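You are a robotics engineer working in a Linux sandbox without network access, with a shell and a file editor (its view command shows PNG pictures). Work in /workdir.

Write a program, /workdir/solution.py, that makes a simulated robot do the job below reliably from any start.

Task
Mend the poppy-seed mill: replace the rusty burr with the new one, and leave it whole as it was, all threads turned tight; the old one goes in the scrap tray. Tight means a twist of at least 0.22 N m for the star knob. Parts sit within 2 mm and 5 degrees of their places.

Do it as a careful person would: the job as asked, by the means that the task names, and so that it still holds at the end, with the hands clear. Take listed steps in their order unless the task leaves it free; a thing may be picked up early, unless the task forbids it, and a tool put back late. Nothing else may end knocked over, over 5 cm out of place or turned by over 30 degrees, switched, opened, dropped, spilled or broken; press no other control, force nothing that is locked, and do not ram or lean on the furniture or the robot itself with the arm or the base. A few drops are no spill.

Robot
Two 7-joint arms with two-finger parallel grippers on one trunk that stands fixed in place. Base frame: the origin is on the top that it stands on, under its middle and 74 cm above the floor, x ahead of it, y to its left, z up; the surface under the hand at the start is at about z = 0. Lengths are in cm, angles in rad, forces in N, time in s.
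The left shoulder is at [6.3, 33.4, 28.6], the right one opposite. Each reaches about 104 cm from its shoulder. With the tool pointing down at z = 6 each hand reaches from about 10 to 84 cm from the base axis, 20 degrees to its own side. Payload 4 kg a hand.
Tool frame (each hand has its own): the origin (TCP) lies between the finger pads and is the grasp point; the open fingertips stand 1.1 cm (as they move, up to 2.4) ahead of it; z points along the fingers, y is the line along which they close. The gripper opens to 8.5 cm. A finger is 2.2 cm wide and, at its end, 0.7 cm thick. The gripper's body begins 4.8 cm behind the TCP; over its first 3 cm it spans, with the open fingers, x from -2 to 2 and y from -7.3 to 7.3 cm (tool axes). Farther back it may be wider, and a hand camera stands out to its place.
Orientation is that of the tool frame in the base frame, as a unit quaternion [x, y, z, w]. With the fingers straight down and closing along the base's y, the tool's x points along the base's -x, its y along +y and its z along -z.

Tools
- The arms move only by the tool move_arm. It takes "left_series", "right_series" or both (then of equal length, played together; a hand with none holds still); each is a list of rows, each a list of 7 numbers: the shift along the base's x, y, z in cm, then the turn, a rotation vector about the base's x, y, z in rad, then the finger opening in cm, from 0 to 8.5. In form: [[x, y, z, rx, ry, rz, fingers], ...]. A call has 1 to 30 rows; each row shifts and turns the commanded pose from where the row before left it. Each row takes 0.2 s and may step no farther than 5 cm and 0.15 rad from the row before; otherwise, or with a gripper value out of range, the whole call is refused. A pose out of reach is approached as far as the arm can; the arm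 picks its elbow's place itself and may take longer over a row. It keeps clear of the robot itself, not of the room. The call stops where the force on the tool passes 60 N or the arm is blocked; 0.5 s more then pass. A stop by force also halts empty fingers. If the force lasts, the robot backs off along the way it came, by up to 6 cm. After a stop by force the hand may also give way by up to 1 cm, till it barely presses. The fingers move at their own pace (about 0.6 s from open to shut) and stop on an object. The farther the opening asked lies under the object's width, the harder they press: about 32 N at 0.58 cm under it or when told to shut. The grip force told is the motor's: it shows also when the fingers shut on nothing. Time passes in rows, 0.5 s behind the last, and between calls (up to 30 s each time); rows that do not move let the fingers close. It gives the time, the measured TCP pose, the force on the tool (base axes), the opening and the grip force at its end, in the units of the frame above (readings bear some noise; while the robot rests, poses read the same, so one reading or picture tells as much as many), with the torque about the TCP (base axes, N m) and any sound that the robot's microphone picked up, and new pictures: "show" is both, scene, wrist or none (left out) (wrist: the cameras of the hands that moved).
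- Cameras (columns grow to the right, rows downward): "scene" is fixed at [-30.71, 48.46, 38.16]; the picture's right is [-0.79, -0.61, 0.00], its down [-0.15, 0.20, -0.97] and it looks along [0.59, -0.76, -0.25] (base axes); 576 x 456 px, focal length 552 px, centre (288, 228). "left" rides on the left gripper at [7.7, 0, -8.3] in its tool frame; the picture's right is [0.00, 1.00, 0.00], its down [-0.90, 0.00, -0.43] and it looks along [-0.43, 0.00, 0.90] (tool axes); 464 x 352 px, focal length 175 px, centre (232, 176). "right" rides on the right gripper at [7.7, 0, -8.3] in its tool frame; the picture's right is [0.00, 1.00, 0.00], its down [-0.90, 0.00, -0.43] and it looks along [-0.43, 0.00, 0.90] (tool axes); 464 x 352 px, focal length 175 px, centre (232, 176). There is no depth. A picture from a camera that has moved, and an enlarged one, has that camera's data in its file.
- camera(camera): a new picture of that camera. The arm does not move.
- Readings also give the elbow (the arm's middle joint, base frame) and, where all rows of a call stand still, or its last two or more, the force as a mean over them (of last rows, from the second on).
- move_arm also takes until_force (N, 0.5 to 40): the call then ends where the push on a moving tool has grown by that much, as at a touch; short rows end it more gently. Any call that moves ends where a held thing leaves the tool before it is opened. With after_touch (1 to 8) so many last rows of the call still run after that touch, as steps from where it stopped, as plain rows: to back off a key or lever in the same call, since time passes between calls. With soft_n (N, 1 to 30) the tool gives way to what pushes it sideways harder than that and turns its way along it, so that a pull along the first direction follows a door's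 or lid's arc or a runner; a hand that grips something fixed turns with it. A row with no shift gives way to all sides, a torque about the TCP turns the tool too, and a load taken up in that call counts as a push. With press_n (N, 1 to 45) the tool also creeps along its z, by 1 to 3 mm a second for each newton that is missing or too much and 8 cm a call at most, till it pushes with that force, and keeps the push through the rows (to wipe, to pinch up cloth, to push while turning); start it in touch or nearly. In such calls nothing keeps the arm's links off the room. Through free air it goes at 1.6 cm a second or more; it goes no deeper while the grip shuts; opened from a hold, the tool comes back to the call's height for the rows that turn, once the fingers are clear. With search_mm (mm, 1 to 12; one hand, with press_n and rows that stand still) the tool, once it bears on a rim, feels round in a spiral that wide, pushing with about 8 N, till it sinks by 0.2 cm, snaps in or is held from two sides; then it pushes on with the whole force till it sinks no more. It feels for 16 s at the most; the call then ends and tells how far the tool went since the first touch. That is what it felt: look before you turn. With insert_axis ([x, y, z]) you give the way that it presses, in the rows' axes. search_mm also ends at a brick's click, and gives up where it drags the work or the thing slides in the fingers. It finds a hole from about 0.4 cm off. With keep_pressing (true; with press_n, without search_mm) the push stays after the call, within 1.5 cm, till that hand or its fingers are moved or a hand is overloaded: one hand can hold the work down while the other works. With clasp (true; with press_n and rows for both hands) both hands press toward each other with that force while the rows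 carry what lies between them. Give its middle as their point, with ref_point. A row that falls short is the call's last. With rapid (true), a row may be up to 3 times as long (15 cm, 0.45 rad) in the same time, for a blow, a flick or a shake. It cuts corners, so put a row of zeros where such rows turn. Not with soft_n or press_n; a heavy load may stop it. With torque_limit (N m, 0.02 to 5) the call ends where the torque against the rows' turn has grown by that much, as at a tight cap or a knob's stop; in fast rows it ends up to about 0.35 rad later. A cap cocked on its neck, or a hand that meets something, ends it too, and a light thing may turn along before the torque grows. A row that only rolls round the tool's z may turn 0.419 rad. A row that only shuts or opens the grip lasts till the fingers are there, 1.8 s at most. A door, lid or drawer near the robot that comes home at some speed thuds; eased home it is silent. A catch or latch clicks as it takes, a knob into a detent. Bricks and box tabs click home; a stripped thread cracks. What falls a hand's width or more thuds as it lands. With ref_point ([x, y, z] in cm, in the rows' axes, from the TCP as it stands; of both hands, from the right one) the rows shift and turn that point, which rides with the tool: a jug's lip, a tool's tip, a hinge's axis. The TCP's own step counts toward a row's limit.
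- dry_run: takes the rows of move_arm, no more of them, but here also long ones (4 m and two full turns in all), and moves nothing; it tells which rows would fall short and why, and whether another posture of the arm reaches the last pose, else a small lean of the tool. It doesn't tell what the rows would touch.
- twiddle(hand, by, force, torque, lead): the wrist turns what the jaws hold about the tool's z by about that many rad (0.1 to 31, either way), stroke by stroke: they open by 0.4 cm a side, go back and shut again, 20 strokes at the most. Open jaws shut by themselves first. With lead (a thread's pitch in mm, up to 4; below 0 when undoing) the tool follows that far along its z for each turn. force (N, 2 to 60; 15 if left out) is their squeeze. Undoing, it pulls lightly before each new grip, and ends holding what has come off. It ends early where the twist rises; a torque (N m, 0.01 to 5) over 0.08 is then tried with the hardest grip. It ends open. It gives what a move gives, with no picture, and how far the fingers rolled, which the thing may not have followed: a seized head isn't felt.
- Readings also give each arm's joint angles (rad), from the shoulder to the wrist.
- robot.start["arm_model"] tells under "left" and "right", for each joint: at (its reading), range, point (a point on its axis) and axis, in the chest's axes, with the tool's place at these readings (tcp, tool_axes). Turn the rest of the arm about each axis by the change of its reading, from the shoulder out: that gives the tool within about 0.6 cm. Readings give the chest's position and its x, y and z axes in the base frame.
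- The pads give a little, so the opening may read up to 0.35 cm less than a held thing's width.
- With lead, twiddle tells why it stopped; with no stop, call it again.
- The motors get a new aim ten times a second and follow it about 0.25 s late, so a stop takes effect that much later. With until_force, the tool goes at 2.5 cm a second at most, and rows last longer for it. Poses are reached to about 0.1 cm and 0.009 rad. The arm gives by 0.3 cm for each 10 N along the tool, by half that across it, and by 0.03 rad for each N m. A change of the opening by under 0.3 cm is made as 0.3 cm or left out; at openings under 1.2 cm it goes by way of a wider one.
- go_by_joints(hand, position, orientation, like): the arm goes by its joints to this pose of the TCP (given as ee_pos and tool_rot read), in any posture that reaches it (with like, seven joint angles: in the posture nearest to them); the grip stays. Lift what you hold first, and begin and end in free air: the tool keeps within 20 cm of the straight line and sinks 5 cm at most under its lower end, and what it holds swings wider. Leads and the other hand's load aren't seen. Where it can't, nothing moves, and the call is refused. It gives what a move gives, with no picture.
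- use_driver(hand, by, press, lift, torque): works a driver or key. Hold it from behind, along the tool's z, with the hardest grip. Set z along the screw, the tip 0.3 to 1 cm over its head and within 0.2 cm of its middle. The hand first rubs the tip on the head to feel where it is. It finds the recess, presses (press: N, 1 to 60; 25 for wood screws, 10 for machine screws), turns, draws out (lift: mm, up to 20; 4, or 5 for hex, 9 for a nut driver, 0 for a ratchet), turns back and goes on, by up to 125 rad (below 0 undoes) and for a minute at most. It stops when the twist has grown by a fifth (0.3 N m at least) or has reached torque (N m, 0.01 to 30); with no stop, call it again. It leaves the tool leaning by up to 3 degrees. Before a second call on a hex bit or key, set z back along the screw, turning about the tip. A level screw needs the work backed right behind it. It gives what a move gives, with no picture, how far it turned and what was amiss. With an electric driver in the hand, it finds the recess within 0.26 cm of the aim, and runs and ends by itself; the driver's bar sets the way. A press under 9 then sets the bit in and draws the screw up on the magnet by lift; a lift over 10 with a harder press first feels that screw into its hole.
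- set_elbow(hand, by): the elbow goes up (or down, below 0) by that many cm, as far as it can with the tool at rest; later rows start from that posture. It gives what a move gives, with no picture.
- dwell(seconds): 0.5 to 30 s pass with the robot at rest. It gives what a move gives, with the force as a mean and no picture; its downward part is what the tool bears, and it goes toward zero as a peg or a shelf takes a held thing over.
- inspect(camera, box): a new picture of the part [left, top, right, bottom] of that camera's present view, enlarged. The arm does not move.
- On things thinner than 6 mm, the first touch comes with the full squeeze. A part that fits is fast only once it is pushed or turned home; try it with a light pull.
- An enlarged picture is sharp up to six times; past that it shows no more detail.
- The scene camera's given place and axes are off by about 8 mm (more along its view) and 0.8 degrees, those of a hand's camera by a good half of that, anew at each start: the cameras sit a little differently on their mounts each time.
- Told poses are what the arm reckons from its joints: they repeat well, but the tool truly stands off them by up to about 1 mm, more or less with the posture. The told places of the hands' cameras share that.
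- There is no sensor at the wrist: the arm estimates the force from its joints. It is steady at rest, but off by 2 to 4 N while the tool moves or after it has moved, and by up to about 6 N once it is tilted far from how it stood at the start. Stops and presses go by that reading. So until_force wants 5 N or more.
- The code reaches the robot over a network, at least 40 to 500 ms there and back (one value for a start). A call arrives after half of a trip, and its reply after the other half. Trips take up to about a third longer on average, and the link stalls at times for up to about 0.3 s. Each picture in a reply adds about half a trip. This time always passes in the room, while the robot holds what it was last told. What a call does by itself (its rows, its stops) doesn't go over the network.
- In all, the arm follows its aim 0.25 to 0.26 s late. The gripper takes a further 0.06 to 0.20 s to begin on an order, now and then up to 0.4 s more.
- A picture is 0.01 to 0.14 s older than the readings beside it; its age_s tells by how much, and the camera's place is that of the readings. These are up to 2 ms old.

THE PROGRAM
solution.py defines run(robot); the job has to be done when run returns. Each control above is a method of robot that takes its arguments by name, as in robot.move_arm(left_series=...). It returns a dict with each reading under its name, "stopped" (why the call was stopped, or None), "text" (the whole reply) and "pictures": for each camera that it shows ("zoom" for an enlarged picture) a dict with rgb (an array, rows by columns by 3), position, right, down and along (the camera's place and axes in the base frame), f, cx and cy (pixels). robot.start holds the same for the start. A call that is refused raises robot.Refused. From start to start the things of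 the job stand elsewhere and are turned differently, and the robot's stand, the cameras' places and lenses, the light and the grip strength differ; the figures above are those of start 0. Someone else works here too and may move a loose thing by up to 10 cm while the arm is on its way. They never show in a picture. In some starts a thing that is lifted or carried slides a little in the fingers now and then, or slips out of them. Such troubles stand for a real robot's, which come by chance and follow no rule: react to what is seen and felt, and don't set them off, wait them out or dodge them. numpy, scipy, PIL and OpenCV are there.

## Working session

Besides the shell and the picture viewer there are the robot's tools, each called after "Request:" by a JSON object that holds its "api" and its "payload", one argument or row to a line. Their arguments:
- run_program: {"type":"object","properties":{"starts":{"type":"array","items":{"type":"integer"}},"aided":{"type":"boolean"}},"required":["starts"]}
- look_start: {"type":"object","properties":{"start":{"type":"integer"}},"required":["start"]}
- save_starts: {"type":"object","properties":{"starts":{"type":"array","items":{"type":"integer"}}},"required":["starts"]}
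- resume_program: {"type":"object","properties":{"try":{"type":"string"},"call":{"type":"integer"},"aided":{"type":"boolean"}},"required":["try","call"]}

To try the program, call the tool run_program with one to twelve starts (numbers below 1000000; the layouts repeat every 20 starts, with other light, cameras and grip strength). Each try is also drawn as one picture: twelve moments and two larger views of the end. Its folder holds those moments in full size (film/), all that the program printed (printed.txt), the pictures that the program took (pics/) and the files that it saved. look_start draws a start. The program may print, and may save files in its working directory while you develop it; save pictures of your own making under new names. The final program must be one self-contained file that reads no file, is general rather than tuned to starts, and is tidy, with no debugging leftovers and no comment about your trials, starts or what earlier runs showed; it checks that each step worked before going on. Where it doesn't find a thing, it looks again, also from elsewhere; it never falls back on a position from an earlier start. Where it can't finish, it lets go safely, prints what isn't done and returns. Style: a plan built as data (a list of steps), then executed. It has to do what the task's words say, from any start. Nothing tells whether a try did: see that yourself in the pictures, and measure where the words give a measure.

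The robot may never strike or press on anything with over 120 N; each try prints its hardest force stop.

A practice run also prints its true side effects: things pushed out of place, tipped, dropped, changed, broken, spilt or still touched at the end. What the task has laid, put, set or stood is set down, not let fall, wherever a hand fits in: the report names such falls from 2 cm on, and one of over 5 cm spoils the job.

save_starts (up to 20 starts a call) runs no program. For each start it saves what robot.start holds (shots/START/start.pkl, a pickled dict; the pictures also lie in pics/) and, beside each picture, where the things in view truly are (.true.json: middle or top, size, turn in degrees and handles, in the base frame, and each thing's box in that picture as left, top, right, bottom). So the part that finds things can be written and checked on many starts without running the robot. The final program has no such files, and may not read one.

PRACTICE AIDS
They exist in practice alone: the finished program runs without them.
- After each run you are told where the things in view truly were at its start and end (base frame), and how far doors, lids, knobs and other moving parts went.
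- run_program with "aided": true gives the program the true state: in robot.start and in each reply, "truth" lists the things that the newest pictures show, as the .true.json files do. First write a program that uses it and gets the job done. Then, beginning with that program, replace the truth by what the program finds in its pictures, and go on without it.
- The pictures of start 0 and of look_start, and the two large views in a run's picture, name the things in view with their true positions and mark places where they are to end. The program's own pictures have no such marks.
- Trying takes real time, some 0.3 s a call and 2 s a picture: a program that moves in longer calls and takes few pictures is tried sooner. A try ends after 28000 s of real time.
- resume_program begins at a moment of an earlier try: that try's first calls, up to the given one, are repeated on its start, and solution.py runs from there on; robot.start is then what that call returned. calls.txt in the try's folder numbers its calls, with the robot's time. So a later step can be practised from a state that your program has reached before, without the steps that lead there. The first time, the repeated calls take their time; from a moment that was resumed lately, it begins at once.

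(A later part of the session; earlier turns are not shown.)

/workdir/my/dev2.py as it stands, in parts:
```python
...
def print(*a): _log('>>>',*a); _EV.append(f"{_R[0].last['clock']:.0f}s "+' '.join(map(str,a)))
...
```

Request:
{"api": "run_program", "payload": {
  "starts": [924,925,926,927,928,929,930,931,932,933,934,938]
}}

```text
start 924: the program ran to its end; ended at 879 s after 258 calls; force stops 0; side effects: none; picture: runs/026_start924/film.png
truly, at the start (base frame, cm): poppy-seed mill base middle [31.8, -5.7, 8.9], turned -93.0 degrees; new burr middle [28.9, -20.2, 1.4], turned -7.0 degrees; hopper with crank middle [33.2, -7.9, 13.0], turned -58.0 degrees; brass collar middle [31.8, -5.7, 16.4], turned -93.0 degrees; star knob middle [31.8, -5.7, 18.2], turned -93.0 degrees; rusty burr middle [31.8, -5.7, 8.6], turned -93.0 degrees; scrap top [25.8, 13.8, 0.4], turned -71.0 degrees; scrap tray middle [25.8, 13.8, 1.1], turned -71.0 degrees
truly, at the end (base frame, cm): poppy-seed mill base middle [31.8, -5.7, 8.9], turned -93.0 degrees; new burr middle [31.7, -5.8, 8.6], turned 27.0 degrees; hopper with crank middle [33.1, -7.8, 13.0], turned -57.0 degrees; brass collar middle [31.7, -5.6, 16.4], turned -108.0 degrees; star knob middle [31.8, -5.7, 18.2], turned -109.0 degrees; rusty burr middle [25.9, 13.9, 1.8], turned -92.0 degrees; scrap top [25.8, 13.8, 0.4], turned -71.0 degrees; red bung middle [30.5, 38.0, 1.3], turned -90.0 degrees; blue bung middle [37.5, 38.0, 1.3], turned -90.0 degrees; yellow bung middle [23.5, 38.0, 1.3], turned -90.0 degrees; yeast trial stand middle [30.5, 59.0, 4.9], turned -90.0 degrees; yellow airlock cap middle [30.5, 31.0, 0.7], turned -90.0 degrees; red airlock cap middle [37.5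, 31.0, 0.7], turned -90.0 degrees; leaflet middle [60.3, -33.1, 13.3], turned -103.0 degrees
put the hopper back: the hopper has moved
The mill is mended.

start 925: the program ran to its end; ended at 945 s after 279 calls; force stops 0; side effects: none; picture: runs/026_start925/film.png
truly, at the start (base frame, cm): poppy-seed mill base middle [39.0, 9.7, 8.9], turned -113.0 degrees; new burr middle [11.7, 2.9, 1.4], turned -82.0 degrees; hopper with crank middle [39.6, 7.1, 13.0], turned -78.0 degrees; brass collar middle [39.0, 9.7, 16.4], turned -113.0 degrees; star knob middle [39.0, 9.7, 18.2], turned -113.0 degrees; rusty burr middle [39.0, 9.7, 8.6], turned -113.0 degrees; scrap top [19.6, 14.3, 0.4], turned -97.0 degrees; leaflet middle [53.0, -33.0, 13.3], turned -105.0 degrees; scrap tray middle [19.6, 14.3, 1.1], turned -97.0 degrees; red airlock cap middle [32.5, 36.0, 0.7], turned -90.0 degrees
truly, at the end (base frame, cm): poppy-seed mill base middle [39.0, 9.7, 8.9], turned -113.0 degrees; new burr middle [39.1, 9.6, 8.6], turned -53.0 degrees; hopper with crank middle [39.6, 7.2, 13.0], turned -78.0 degrees; brass collar middle [39.0, 9.8, 16.4], turned -114.0 degrees; star knob middle [39.0, 9.7, 18.2], turned 125.0 degrees; rusty burr middle [19.6, 14.2, 1.8], turned -143.0 degrees; scrap top [19.6, 14.3, 0.4], turned -97.0 degrees; blue bung middle [32.5, 43.0, 1.3], turned -90.0 degrees; red bung middle [25.5, 43.0, 1.3], turned -90.0 degrees; leaflet middle [53.0, -33.0, 13.3], turned -105.0 degrees; red airlock cap middle [32.5, 36.0, 0.7], turned -90.0 degrees; yellow airlock cap middle [25.5, 36.0, 0.7], turned -90.0 degrees; yellow bung middle [18.5, 43.0, 1.3], turned -90.0 degrees; blue airlock cap middle [18.5, 36.0, 0.7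], turned -90.0 degrees; yeast trial stand middle [25.5, 64.0, 4.9], turned -90.0 degrees
seat the new burr: the new burr doesn't show where it should
The mill is mended.

start 926: the program ran to its end; ended at 882 s after 263 calls; force stops 0; side effects: none; picture: runs/026_start926/film.png
truly, at the start (base frame, cm): poppy-seed mill base middle [20.7, -1.2, 8.9], turned -86.0 degrees; new burr middle [29.6, -17.1, 1.4], turned -82.0 degrees; hopper with crank middle [22.3, -3.3, 13.0], turned -51.0 degrees; brass collar middle [20.7, -1.2, 16.4], turned -86.0 degrees; star knob middle [20.7, -1.2, 18.2], turned -86.0 degrees; rusty burr middle [20.7, -1.2, 8.6], turned -86.0 degrees; scrap top [18.5, 22.4, 0.4], turned -101.0 degrees; leaflet middle [52.0, -27.0, 13.3], turned -102.0 degrees
truly, at the end (base frame, cm): poppy-seed mill base middle [20.7, -1.2, 8.9], turned -86.0 degrees; new burr middle [20.7, -1.2, 8.6], turned 154.0 degrees; hopper with crank middle [22.3, -3.2, 13.0], turned -50.0 degrees; brass collar middle [20.6, -1.2, 16.4], turned -85.0 degrees; star knob middle [20.7, -1.2, 18.2], turned -27.0 degrees; rusty burr middle [18.5, 22.5, 1.8], turned -85.0 degrees; scrap top [18.5, 22.4, 0.4], turned -101.0 degrees; leaflet middle [52.0, -27.0, 13.3], turned -102.0 degrees; blue airlock cap middle [18.5, 41.0, 0.7], turned -90.0 degrees
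seat the new burr: the new burr doesn't show where it should
The mill is mended.

start 927: the program ran to its end; ended at 934 s after 259 calls; force stops 0; side effects: none; picture: runs/026_start927/film.png
truly, at the start (base frame, cm): poppy-seed mill base middle [31.7, -2.3, 8.9], turned -77.0 degrees; new burr middle [29.5, -20.5, 1.4], turned 101.0 degrees; hopper with crank middle [33.6, -4.1, 13.0], turned -42.0 degrees; brass collar middle [31.7, -2.3, 16.4], turned -77.0 degrees; star knob middle [31.7, -2.3, 18.2], turned -77.0 degrees; rusty burr middle [31.7, -2.3, 8.6], turned -77.0 degrees; scrap top [18.0, 15.6, 0.4], turned -112.0 degrees; leaflet middle [59.9, -28.0, 13.3], turned -94.0 degrees; scrap tray middle [18.0, 15.6, 1.1], turned -112.0 degrees; red airlock cap middle [37.5, 36.0, 0.7], turned -90.0 degrees; yellow airlock cap middle [30.5, 36.0, 0.7], turned -90.0 degrees; blue airlock cap middle [23.5, 36.0, 0.7], turned -90.0 degrees
truly, at the end (base frame, cm): poppy-seed mill base middle [31.7, -2.3, 8.9], turned -77.0 degrees; new burr middle [31.7, -2.4, 8.6], turned 102.0 degrees; hopper with crank middle [33.7, -3.9, 13.0], turned -39.0 degrees; brass collar middle [31.6, -2.3, 16.4], turned -46.0 degrees; star knob middle [31.7, -2.3, 18.2], turned -20.0 degrees; rusty burr middle [18.0, 15.6, 1.8], turned -92.0 degrees; scrap top [18.0, 15.6, 0.4], turned -112.0 degrees; red bung middle [30.5, 43.0, 1.3], turned -90.0 degrees; blue bung middle [37.5, 43.0, 1.3], turned -90.0 degrees; yellow bung middle [23.5, 43.0, 1.3], turned -90.0 degrees; yellow airlock cap middle [30.5, 36.0, 0.7], turned -90.0 degrees; red airlock cap middle [37.5, 36.0, 0.7], turned -90.0 degrees; blue airlock cap middle [23.5, 36.0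, 0.7], turned -90.0 degrees; yeast trial stand middle [30.5, 64.0, 4.9], turned -90.0 degrees
The mill is mended.

start 928: the program ran to its end; ended at 856 s after 266 calls; force stops 0; side effects: none; picture: runs/026_start928/film.png
truly, at the start (base frame, cm): poppy-seed mill base middle [32.9, -3.7, 8.9], turned -85.0 degrees; new burr middle [17.5, -10.8, 1.4], turned -84.0 degrees; hopper with crank middle [34.6, -5.7, 13.0], turned -50.0 degrees; brass collar middle [32.9, -3.7, 16.4], turned -85.0 degrees; star knob middle [32.9, -3.7, 18.2], turned -85.0 degrees; rusty burr middle [32.9, -3.7, 8.6], turned -85.0 degrees; scrap top [11.3, 11.3, 0.4], turned -96.0 degrees; leaflet middle [55.7, -10.7, 13.3], turned -93.0 degrees
truly, at the end (base frame, cm): poppy-seed mill base middle [32.9, -3.7, 8.9], turned -85.0 degrees; new burr middle [32.9, -3.7, 8.6], turned -85.0 degrees; hopper with crank middle [34.6, -5.7, 13.0], turned -50.0 degrees; brass collar middle [32.9, -3.7, 16.4], turned -87.0 degrees; star knob middle [32.9, -3.7, 18.2], turned 173.0 degrees; rusty burr middle [11.4, 11.3, 1.8], turned -143.0 degrees; scrap top [11.3, 11.3, 0.4], turned -96.0 degrees; red airlock cap middle [32.5, 46.0, 0.7], turned -90.0 degrees; blue bung middle [32.5, 53.0, 1.3], turned -90.0 degrees; yellow airlock cap middle [25.5, 46.0, 0.7], turned -90.0 degrees; red bung middle [25.5, 53.0, 1.3], turned -90.0 degrees; blue airlock cap middle [18.5, 46.0, 0.7], turned -90.0 degrees; yellow bung middle [18.5, 53.0, 1.3], turned -90.0 degrees
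The mill is mended.

start 929: the program ran to its end; ended at 835 s after 270 calls; force stops 0; side effects: none; picture: runs/026_start929/film.png
truly, at the start (base frame, cm): poppy-seed mill base middle [20.2, -9.3, 8.9], turned -72.0 degrees; new burr middle [36.0, -22.6, 1.4], turned -21.0 degrees; hopper with crank middle [22.3, -10.9, 13.0], turned -37.0 degrees; brass collar middle [20.2, -9.3, 16.4], turned -72.0 degrees; star knob middle [20.2, -9.3, 18.2], turned -72.0 degrees; rusty burr middle [20.2, -9.3, 8.6], turned -72.0 degrees; scrap top [21.8, 12.1, 0.4], turned -69.0 degrees; leaflet middle [55.6, -21.8, 13.3], turned -83.0 degrees
truly, at the end (base frame, cm): poppy-seed mill base middle [20.2, -9.3, 8.9], turned -72.0 degrees; new burr middle [20.2, -9.3, 8.6], turned -73.0 degrees; hopper with crank middle [22.2, -10.9, 13.0], turned -38.0 degrees; brass collar middle [20.1, -9.3, 16.4], turned -74.0 degrees; star knob middle [20.2, -9.3, 18.2], turned -84.0 degrees; rusty burr middle [21.8, 12.1, 1.8], turned -87.0 degrees; scrap top [21.8, 12.1, 0.4], turned -69.0 degrees; red bung middle [30.5, 38.0, 1.3], turned -90.0 degrees; blue bung middle [37.5, 38.0, 1.3], turned -90.0 degrees; yellow bung middle [23.5, 38.0, 1.3], turned -90.0 degrees; yeast trial stand middle [30.5, 59.0, 4.9], turned -90.0 degrees; yellow airlock cap middle [30.5, 31.0, 0.7], turned -90.0 degrees; red airlock cap middle [37.5, 31.0, 0.7], turned -90.0 degrees; blue airlock cap middle [23.5, 31.0, 0.7], turned -90.0 degrees
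put the hopper back: it slipped out of the fingers
The mill is mended.

start 930: the program ran to its end; ended at 897 s after 277 calls; force stops 0; side effects: none; picture: runs/026_start930/film.png
truly, at the start (base frame, cm): poppy-seed mill base middle [20.9, -5.5, 8.9], turned -57.0 degrees; new burr middle [29.2, -28.3, 1.4], turned -173.0 degrees; hopper with crank middle [23.3, -6.5, 13.0], turned -22.0 degrees; brass collar middle [20.9, -5.5, 16.4], turned -57.0 degrees; star knob middle [20.9, -5.5, 18.2], turned -57.0 degrees; rusty burr middle [20.9, -5.5, 8.6], turned -57.0 degrees; scrap top [23.9, 13.4, 0.4], turned -90.0 degrees; leaflet middle [46.7, -16.4, 13.3], turned -90.0 degrees; scrap tray middle [23.9, 13.4, 1.1], turned -90.0 degrees
truly, at the end (base frame, cm): poppy-seed mill base middle [20.9, -5.5, 8.9], turned -57.0 degrees; new burr middle [20.9, -5.5, 8.6], turned -59.0 degrees; hopper with crank middle [23.2, -6.5, 13.0], turned -22.0 degrees; brass collar middle [20.8, -5.5, 16.4], turned -53.0 degrees; star knob middle [20.9, -5.5, 18.2], turned 50.0 degrees; rusty burr middle [23.8, 13.4, 1.8], turned -67.0 degrees; scrap top [23.9, 13.4, 0.4], turned -90.0 degrees; blue bung middle [37.5, 43.0, 1.3], turned -90.0 degrees; blue airlock cap middle [23.5, 36.0, 0.7], turned -90.0 degrees; yeast trial stand middle [30.5, 64.0, 4.9], turned -90.0 degrees
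lay the rusty burr in the scrap tray: it slipped out of the fingers
The mill is mended.

start 931: the program ran to its end; ended at 1012 s after 284 calls; force stops 0; side effects: none; picture: runs/026_start931/film.png
truly, at the start (base frame, cm): poppy-seed mill base middle [17.0, 5.6, 8.9], turned -107.0 degrees; new burr middle [34.1, 9.9, 1.4], turned 158.0 degrees; hopper with crank middle [17.8, 3.2, 13.0], turned -72.0 degrees; brass collar middle [17.0, 5.6, 16.4], turned -107.0 degrees; star knob middle [17.0, 5.6, 18.2], turned -107.0 degrees; rusty burr middle [17.0, 5.6, 8.6], turned -107.0 degrees; scrap top [27.3, 28.3, 0.4], turned -90.0 degrees; leaflet middle [56.6, -20.3, 13.3], turned -101.0 degrees; red airlock cap middle [37.5, 46.0, 0.7], turned -90.0 degrees; blue bung middle [37.5, 53.0, 1.3], turned -90.0 degrees; yellow airlock cap middle [30.5, 46.0, 0.7], turned -90.0 degrees; red bung middle [30.5, 53.0, 1.3], turned -90.0 degrees; blue airlock cap middle [23.5, 46.0, 0.7], turned -90.0 degrees
truly, at the end (base frame, cm): poppy-seed mill base middle [17.0, 5.6, 8.9], turned -107.0 degrees; new burr middle [17.0, 5.7, 8.6], turned -44.0 degrees; hopper with crank middle [17.8, 3.2, 13.0], turned -72.0 degrees; brass collar middle [17.0, 5.7, 16.4], turned -138.0 degrees; star knob middle [17.0, 5.6, 18.2], turned 110.0 degrees; rusty burr middle [27.5, 28.2, 1.8], turned -121.0 degrees; scrap top [27.4, 28.3, 0.4], turned -90.0 degrees; yellow airlock cap middle [30.5, 46.0, 0.7], turned -90.0 degrees; red bung middle [30.5, 53.0, 1.3], turned -90.0 degrees; red airlock cap middle [37.5, 46.0, 0.7], turned -90.0 degrees; blue bung middle [37.5, 53.0, 1.3], turned -90.0 degrees; blue airlock cap middle [23.5, 46.0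, 0.7], turned -90.0 degrees; yellow bung middle [23.5, 53.0, 1.3], turned -90.0 degrees; scrap tray middle [27.4, 28.3, 1.1], turned -90.0 degrees
seat the new burr: the right hand finds no way
The mill is mended.

start 932: the program ran to its end; ended at 888 s after 259 calls; force stops 0; side effects: none; picture: runs/026_start932/film.png
truly, at the start (base frame, cm): poppy-seed mill base middle [20.2, 3.8, 8.9], turned 97.0 degrees; new burr middle [0.3, -14.2, 1.4], turned 123.0 degrees; hopper with crank middle [18.4, 5.7, 13.0], turned 132.0 degrees; brass collar middle [20.2, 3.8, 16.4], turned 97.0 degrees; star knob middle [20.2, 3.8, 18.2], turned 97.0 degrees; rusty burr middle [20.2, 3.8, 8.6], turned 97.0 degrees; scrap top [13.5, -22.9, 0.4], turned 123.0 degrees; blue airlock cap middle [40.7, -31.5, 0.7], turned 135.0 degrees; yellow bung middle [45.6, -36.4, 1.3], turned 135.0 degrees; yellow airlock cap middle [35.7, -36.4, 0.7], turned 135.0 degrees; red bung middle [40.7, -41.3, 1.3], turned 135.0 degrees; red airlock cap middle [30.8, -41.4, 0.7], turned 135.0 degrees; blue bung middle [35.7, -46.3, 1.3], turned 135.0 degrees; scrap tray middle [13.5, -22.9, 1.1], turned 123.0 degrees
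truly, at the end (base frame, cm): poppy-seed mill base middle [20.2, 3.8, 8.9], turned 97.0 degrees; new burr middle [20.1, 3.7, 8.6], turned 96.0 degrees; hopper with crank middle [18.5, 5.6, 13.0], turned 132.0 degrees; brass collar middle [20.2, 3.7, 16.4], turned 81.0 degrees; star knob middle [20.2, 3.8, 18.2], turned 79.0 degrees; rusty burr middle [13.5, -22.9, 1.8], turned 92.0 degrees; scrap top [13.5, -22.9, 0.4], turned 123.0 degrees; blue bung middle [35.7, -46.3, 1.3], turned 135.0 degrees; red airlock cap middle [30.8, -41.4, 0.7], turned 135.0 degrees; red bung middle [40.7, -41.3, 1.3], turned 135.0 degrees; yellow airlock cap middle [35.7, -36.4, 0.7], turned 135.0 degrees; yellow bung middle [45.6, -36.4, 1.3], turned 135.0 degrees; blue airlock cap middle [40.7, -31.5, 0.7], turned 135.0 degrees
The mill is mended.

start 933: the program ran to its end; ended at 854 s after 268 calls; force stops 0; side effects: none; picture: runs/026_start933/film.png
truly, at the start (base frame, cm): poppy-seed mill base middle [13.9, -12.3, 8.9], turned -103.0 degrees; new burr middle [30.0, -12.1, 1.4], turned 90.0 degrees; hopper with crank middle [14.9, -14.7, 13.0], turned -68.0 degrees; brass collar middle [13.9, -12.3, 16.4], turned -103.0 degrees; star knob middle [13.9, -12.3, 18.2], turned -103.0 degrees; rusty burr middle [13.9, -12.3, 8.6], turned -103.0 degrees; scrap top [25.5, 7.4, 0.4], turned -66.0 degrees; leaflet middle [51.9, -28.7, 13.3], turned -84.0 degrees; scrap tray middle [25.5, 7.4, 1.1], turned -66.0 degrees
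truly, at the end (base frame, cm): poppy-seed mill base middle [13.9, -12.3, 8.9], turned -103.0 degrees; new burr middle [13.9, -12.3, 8.6], turned 16.0 degrees; hopper with crank middle [14.8, -14.7, 13.0], turned -68.0 degrees; brass collar middle [13.9, -12.2, 16.4], turned -107.0 degrees; star knob middle [13.9, -12.3, 18.2], turned -143.0 degrees; rusty burr middle [25.6, 7.5, 1.8], turned -102.0 degrees; scrap top [25.5, 7.4, 0.4], turned -66.0 degrees; leaflet middle [51.9, -28.7, 13.3], turned -84.0 degrees
The mill is mended.

start 934: the program ran to its end; ended at 851 s after 277 calls; force stops 0; side effects: none; picture: runs/026_start934/film.png
truly, at the start (base frame, cm): poppy-seed mill base middle [25.5, 1.0, 8.9], turned -92.0 degrees; new burr middle [26.8, -16.5, 1.4], turned 81.0 degrees; hopper with crank middle [26.9, -1.2, 13.0], turned -57.0 degrees; brass collar middle [25.5, 1.0, 16.4], turned -92.0 degrees; star knob middle [25.5, 1.0, 18.2], turned -92.0 degrees; rusty burr middle [25.5, 1.0, 8.6], turned -92.0 degrees; scrap top [32.4, 17.5, 0.4], turned -88.0 degrees; scrap tray middle [32.4, 17.5, 1.1], turned -88.0 degrees; red airlock cap middle [32.5, 41.0, 0.7], turned -90.0 degrees; yellow airlock cap middle [25.5, 41.0, 0.7], turned -90.0 degrees
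truly, at the end (base frame, cm): poppy-seed mill base middle [25.5, 1.0, 8.9], turned -92.0 degrees; new burr middle [25.5, 1.0, 8.6], turned 87.0 degrees; hopper with crank middle [26.9, -1.2, 13.0], turned -58.0 degrees; brass collar middle [25.5, 1.1, 16.4], turned -122.0 degrees; star knob middle [25.5, 1.0, 18.2], turned -177.0 degrees; rusty burr middle [32.5, 17.4, 1.8], turned -108.0 degrees; scrap top [32.6, 17.4, 0.4], turned -89.0 degrees; blue bung middle [32.5, 48.0, 1.3], turned -90.0 degrees; red bung middle [25.5, 48.0, 1.3], turned -90.0 degrees; red airlock cap middle [32.5, 41.0, 0.7], turned -90.0 degrees; yellow airlock cap middle [25.5, 41.0, 0.7], turned -90.0 degrees; yellow bung middle [18.5, 48.0, 1.3], turned -90.0 degrees; blue airlock cap middle [18.5, 41.0, 0.7], turned -90.0 degrees
lay the rusty burr in the scrap tray: it slipped out of the fingers
The mill is mended.

start 938: the program ran to its end; ended at 836 s after 258 calls; force stops 0; side effects: none; picture: runs/026_start938/film.png
truly, at the start (base frame, cm): poppy-seed mill base middle [23.6, -6.0, 8.9], turned -102.0 degrees; new burr middle [7.8, -16.7, 1.4], turned 138.0 degrees; hopper with crank middle [24.7, -8.4, 13.0], turned -67.0 degrees; brass collar middle [23.6, -6.0, 16.4], turned -102.0 degrees; star knob middle [23.6, -6.0, 18.2], turned -102.0 degrees; rusty burr middle [23.6, -6.0, 8.6], turned -102.0 degrees; scrap top [20.0, 14.0, 0.4], turned -86.0 degrees; leaflet middle [47.0, -22.4, 13.3], turned -89.0 degrees; scrap tray middle [20.0, 14.0, 1.1], turned -86.0 degrees; red airlock cap middle [32.5, 36.0, 0.7], turned -90.0 degrees
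truly, at the end (base frame, cm): poppy-seed mill base middle [23.6, -6.0, 8.9], turned -102.0 degrees; new burr middle [23.6, -6.0, 8.6], turned -162.0 degrees; hopper with crank middle [24.6, -8.3, 13.0], turned -68.0 degrees; brass collar middle [23.6, -5.9, 16.4], turned -104.0 degrees; star knob middle [23.6, -6.0, 18.2], turned -29.0 degrees; rusty burr middle [20.1, 14.0, 1.8], turned -103.0 degrees; scrap top [20.0, 14.0, 0.4], turned -86.0 degrees; blue bung middle [32.5, 43.0, 1.3], turned -90.0 degrees; red bung middle [25.5, 43.0, 1.3], turned -90.0 degrees; red airlock cap middle [32.5, 36.0, 0.7], turned -90.0 degrees; yellow airlock cap middle [25.5, 36.0, 0.7], turned -90.0 degrees; yellow bung middle [18.5, 43.0, 1.3], turned -90.0 degrees; leaflet middle [47.0, -22.4, 13.3], turned -89.0 degrees; blue airlock cap middle [18.5, 36.0, 0.7], turned -90.0 degrees; yeast trial stand middle [25.5, 64.0, 4.9], turned -90.0 degrees
The mill is mended.
```

```bash
cd /workdir; cp solution.py my/old/solution_026.py; cp -r my/src my/old/src_026; ls runs/026_start925/pics | head -4; for s in 925 926; do ls runs/026_start$s/pics/*.png | wc -l; ls runs/026_start$s/pics/*.png | xargs -n1 basename | sed 's/.png//;s/_zoom/z/;s/_left/L/;s/_right/R/' | tr '\n' ' '; echo; done; python3 - <<'E'
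import glob,re,numpy as np
A={}
for f in sorted(glob.glob('/workdir/runs/0[12][0-9]_*/log.txt')):
    if f[14:17]<'016': continue
    first=True
    for l in open(f):
        m=re.search(r'hopper (mill|hand) g\d+ merit (\S+) .* tilt (\S+) err .* yaw (\S+)',l)
        if m and float(m[2])>.5:
            k='first' if first else m[1]; first=False; A.setdefault(k,[]).append(float(m[4]))
for k,v in A.items(): v=np.array(v); print(k,len(v),'mean %.2f sd %.2f'%(v.mean(),v.std()),np.percentile(abs(v),[50,90,100]))
E
```

```text
000_left.json
000_left.png
000_right.json
000_right.png
109
000L 000R 000_scene 004L 005R 006L 007z 008z 009R 011z 012z 013z 014L 016z 017z 018z 019z 021R 022z 023L 024z 025z 027z 028z 029R 030z 031z 032z 034z 038z 039z 041z 044L 045z 048L 049z 052L 053z 055L 057z 058z 061z 062z 079z 086z 088z 089z 097z 104z 106z 107z 117z 124z 128z 129z 138z 139z 146z 148z 151z 152z 153L 154z 155z 159z 160L 161z 162z 163z 164z 166z 170z 175z 176z 181z 188z 193z 198z 201z 202z 205z 208z 216z 217z 221z 230z 233z 234z 236z 239z 248z 249z 254z 259z 262z 263z 266z 269z 277z 278z 281z 292z 293z 295z 296z 310z 311z 313z 314z 
101
000L 000R 000_scene 004L 005R 006L 007z 008R 009z 011L 012z 013R 015z 016z 017z 018z 020L 021z 022z 023z 024z 026R 027z 031z 032z 033z 037L 038z 041L 042z 045L 046z 049L 050z 051z 054z 055z 069z 076z 078z 079z 087z 094z 096z 097z 107z 114z 116z 117z 126z 127z 134z 136z 137z 138L 139z 140z 141z 142z 145z 146L 147z 149z 152z 158z 159z 162z 170z 175z 180z 183z 184z 187z 190z 196z 197z 201z 211z 214z 215z 217z 221z 227z 228z 233z 238z 242z 243z 245z 248z 254z 255z 260z 272z 273z 275z 276z 291z 292z 294z 295z 
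first 60 mean 0.12 sd 0.77 [0.3  1.22 3.  ]
mill 85 mean -0.15 sd 1.58 [ 0.2  0.7 13.5]
hand 138 mean -0.02 sd 1.42 [ 0.3  0.7 15.8]
```

```bash
cd /workdir; python3 - <<'E'
from PIL import Image, ImageDraw
import glob
def g(s,n): 
    f=glob.glob(f'runs/026_start{s}/pics/{n:03d}_*.png')[0]; im=Image.open(f).convert('RGB').resize((306,232)); ImageDraw.Draw(im).text((3,3),f'{s}:{n}',fill=(255,255,0)); return im
L=[g(925,n) for n in (14,152,153,154,160)]+[g(926,n) for n in (11,137,138,139,146)]
W=Image.new('RGB',(306*5,232*2))
for k,i in enumerate(L): W.paste(i,(k%5*306,k//5*232))
W.save('my/a.png')
E
grep -E "^(1[2-9][0-9]) " runs/026_start931/calls.txt | awk '{printf "%s:%s:%s ",$1,$2,substr($4,1,4)}'; echo; grep -h -E "hopper (mill|hand) g[0-9]+ merit 0.[5-9]" runs/0{1[6-9],2}*_*/log.txt /dev/null | grep -E "yaw -?([2-9]|[1-9][0-9])\.[0-9] " | cut -c1-140 | head -20
```

```text
120:484.7:insp 121:494.0:move 122:497.1:move 123:497.6:insp 124:499.2:move 125:503.1:move 126:503.6:insp 127:505.3:move 128:506.6:move 129:508.6:move 130:512.4:move 131:515.1:move 132:515.6:insp 133:517.3:move 134:520.5:move 135:524.5:move 136:525.9:move 137:527.9:move 138:528.3:insp 139:534.9:move 140:539.6:go_b 141:545.1:move 142:545.6:insp 143:547.4:move 144:551.1:move 145:551.6:insp 146:553.3:move 147:554.4:move 148:555.6:move 149:556.8:move 150:558.8:move 151:562.6:move 152:570.9:move 153:573.9:move 154:574.4:insp 155:575.4:insp 156:577.5:move 157:578.7:move 158:579.3:insp 159:581.0:move 160:582.2:move 161:583.4:move 162:584.5:move 163:587.9:move 164:593.1:move 165:596.7:move 166:599.9:move 167:600.6:insp 168:602.5:move 169:604.0:move 170:607.0:move 171:610.2:move 172:610.7:insp 173:612.6:move 174:614.7:move 175:618.0:move 176:621.2:move 177:621.6:insp 178:624.0:move 179:627.0:move 180:627.5:insp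 181:628.8:insp 182:633.2:move 183:633.7:insp 184:635.6:move 185:639.5:move 186:639.9:insp 187:641.8:move 188:643.0:move 189:644.2:move 190:645.4:move 191:647.0:move 192:650.7:move 193:654.1:move 194:654.5:insp 195:655.7:insp 196:658.3:move 197:658.8:insp 198:660.5:move 199:661.8:move 
    S44 p60 hopper mill g1 merit 0.54 at [16.27, -9.99, 9.07] tilt 0.0 err [-0.02, -0.07, 0.87] yaw -3.3 0.1s
    S80 p74 hopper mill g36 merit 0.68 at [20.64, -1.15, 8.28] tilt 0.0 err [-0.04, 0.07, 0.08] yaw -13.5 1.1s
    S35 p26 hopper mill g36 merit 0.52 at [19.12, -5.57, 8.27] tilt 0.0 err [-0.35, 0.02, 0.07] yaw -3.0 1.2s
    S51 p46 hopper mill g36 merit 0.73 at [19.49, -5.72, 8.28] tilt 0.0 err [-0.03, -0.03, 0.08] yaw -3.1 1.2s
    S458 p263 hopper hand g1 merit 0.58 at [58.39, 10.31, 8.07] tilt 16.5 TRUE [60.8, 7.3, 12.0] tilt 16 yaw -46.0 0.4s
    S507 p276 hopper hand g1 merit 0.88 at [55.85, 19.45, 8.0] tilt 16.6 TRUE [56.6, 22.8, 12.3] tilt 16 yaw 98.0 0.3s
    S757 p399 hopper hand g1 merit 0.63 at [49.93, 25.18, 7.88] tilt 14.5 err [0.02, 1.12, 0.78] yaw -15.8 0.4s
    S786 p413 hopper hand g1 merit 0.80 at [57.28, 14.19, 7.86] tilt 16.6 TRUE [58.7, 10.6, 11.8] tilt 16 yaw -74.0 0.3s
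    S806 p425 hopper hand g1 merit 0.69 at [57.3, 14.16, 8.0] tilt 16.7 TRUE [58.7, 10.5, 11.9] tilt 16 yaw -73.0 0.3s
    S1628 p836 hopper hand g1 merit 0.68 at [40.75, 10.15, 7.85] tilt 16.4 TRUE [43.8, 12.6, 11.8] tilt 16 yaw 43.0 0.3s
    S1629 p837 hopper hand g1 merit 0.75 at [54.85, 11.55, 7.87] tilt 16.7 TRUE [57.9, 14.0, 11.8] tilt 17 yaw 43.0 0.3s
    S1649 p849 hopper hand g1 merit 0.89 at [40.23, 10.0, 8.45] tilt 25.5 TRUE [41.6, 13.7, 12.4] tilt 25 yaw 99.0 0.4s
    S1650 p850 hopper hand g1 merit 0.89 at [54.09, 11.0, 8.61] tilt 25.7 TRUE [55.6, 14.6, 12.6] tilt 26 yaw 99.0 0.3s
    S1670 p868 hopper hand g1 merit 0.72 at [35.35, -33.76, 7.92] tilt 16.5 TRUE [37.8, -36.7, 11.8] tilt 16 yaw -46.0 0.4s
    S587 p307 hopper hand g1 merit 0.88 at [52.68, 15.33, 8.01] tilt 15.5 TRUE [53.6, 12.1, 12.4] tilt 15 yaw -52.0 0.4s
    S661 p361 hopper hand g1 merit 0.80 at [57.12, 23.88, 8.4] tilt 25.8 TRUE [60.9, 23.4, 12.2] tilt 26 yaw -39.0 0.3s
    S790 p418 hopper hand g1 merit 0.86 at [44.98, -14.67, 9.74] tilt 66.2 TRUE [49.4, -17.2, 12.0] tilt 67 yaw 35.0 0.3s
    S279 p187 hopper hand g1 merit 0.53 at [47.71, 29.0, 7.74] tilt 15.9 TRUE [50.4, 26.6, 11.9] tilt 20 yaw -69.0 0.4s
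    S329 p214 hopper hand g1 merit 0.84 at [49.11, 30.33, 7.89] tilt 15.8 TRUE [51.5, 28.0, 12.3] tilt 16 yaw -22.0 0.4s
    S397 p255 hopper hand g1 merit 0.84 at [49.06, 30.93, 8.41] tilt 25.5 TRUE [51.5, 27.9, 12.3] tilt 25 yaw -21.0 0.4s
```

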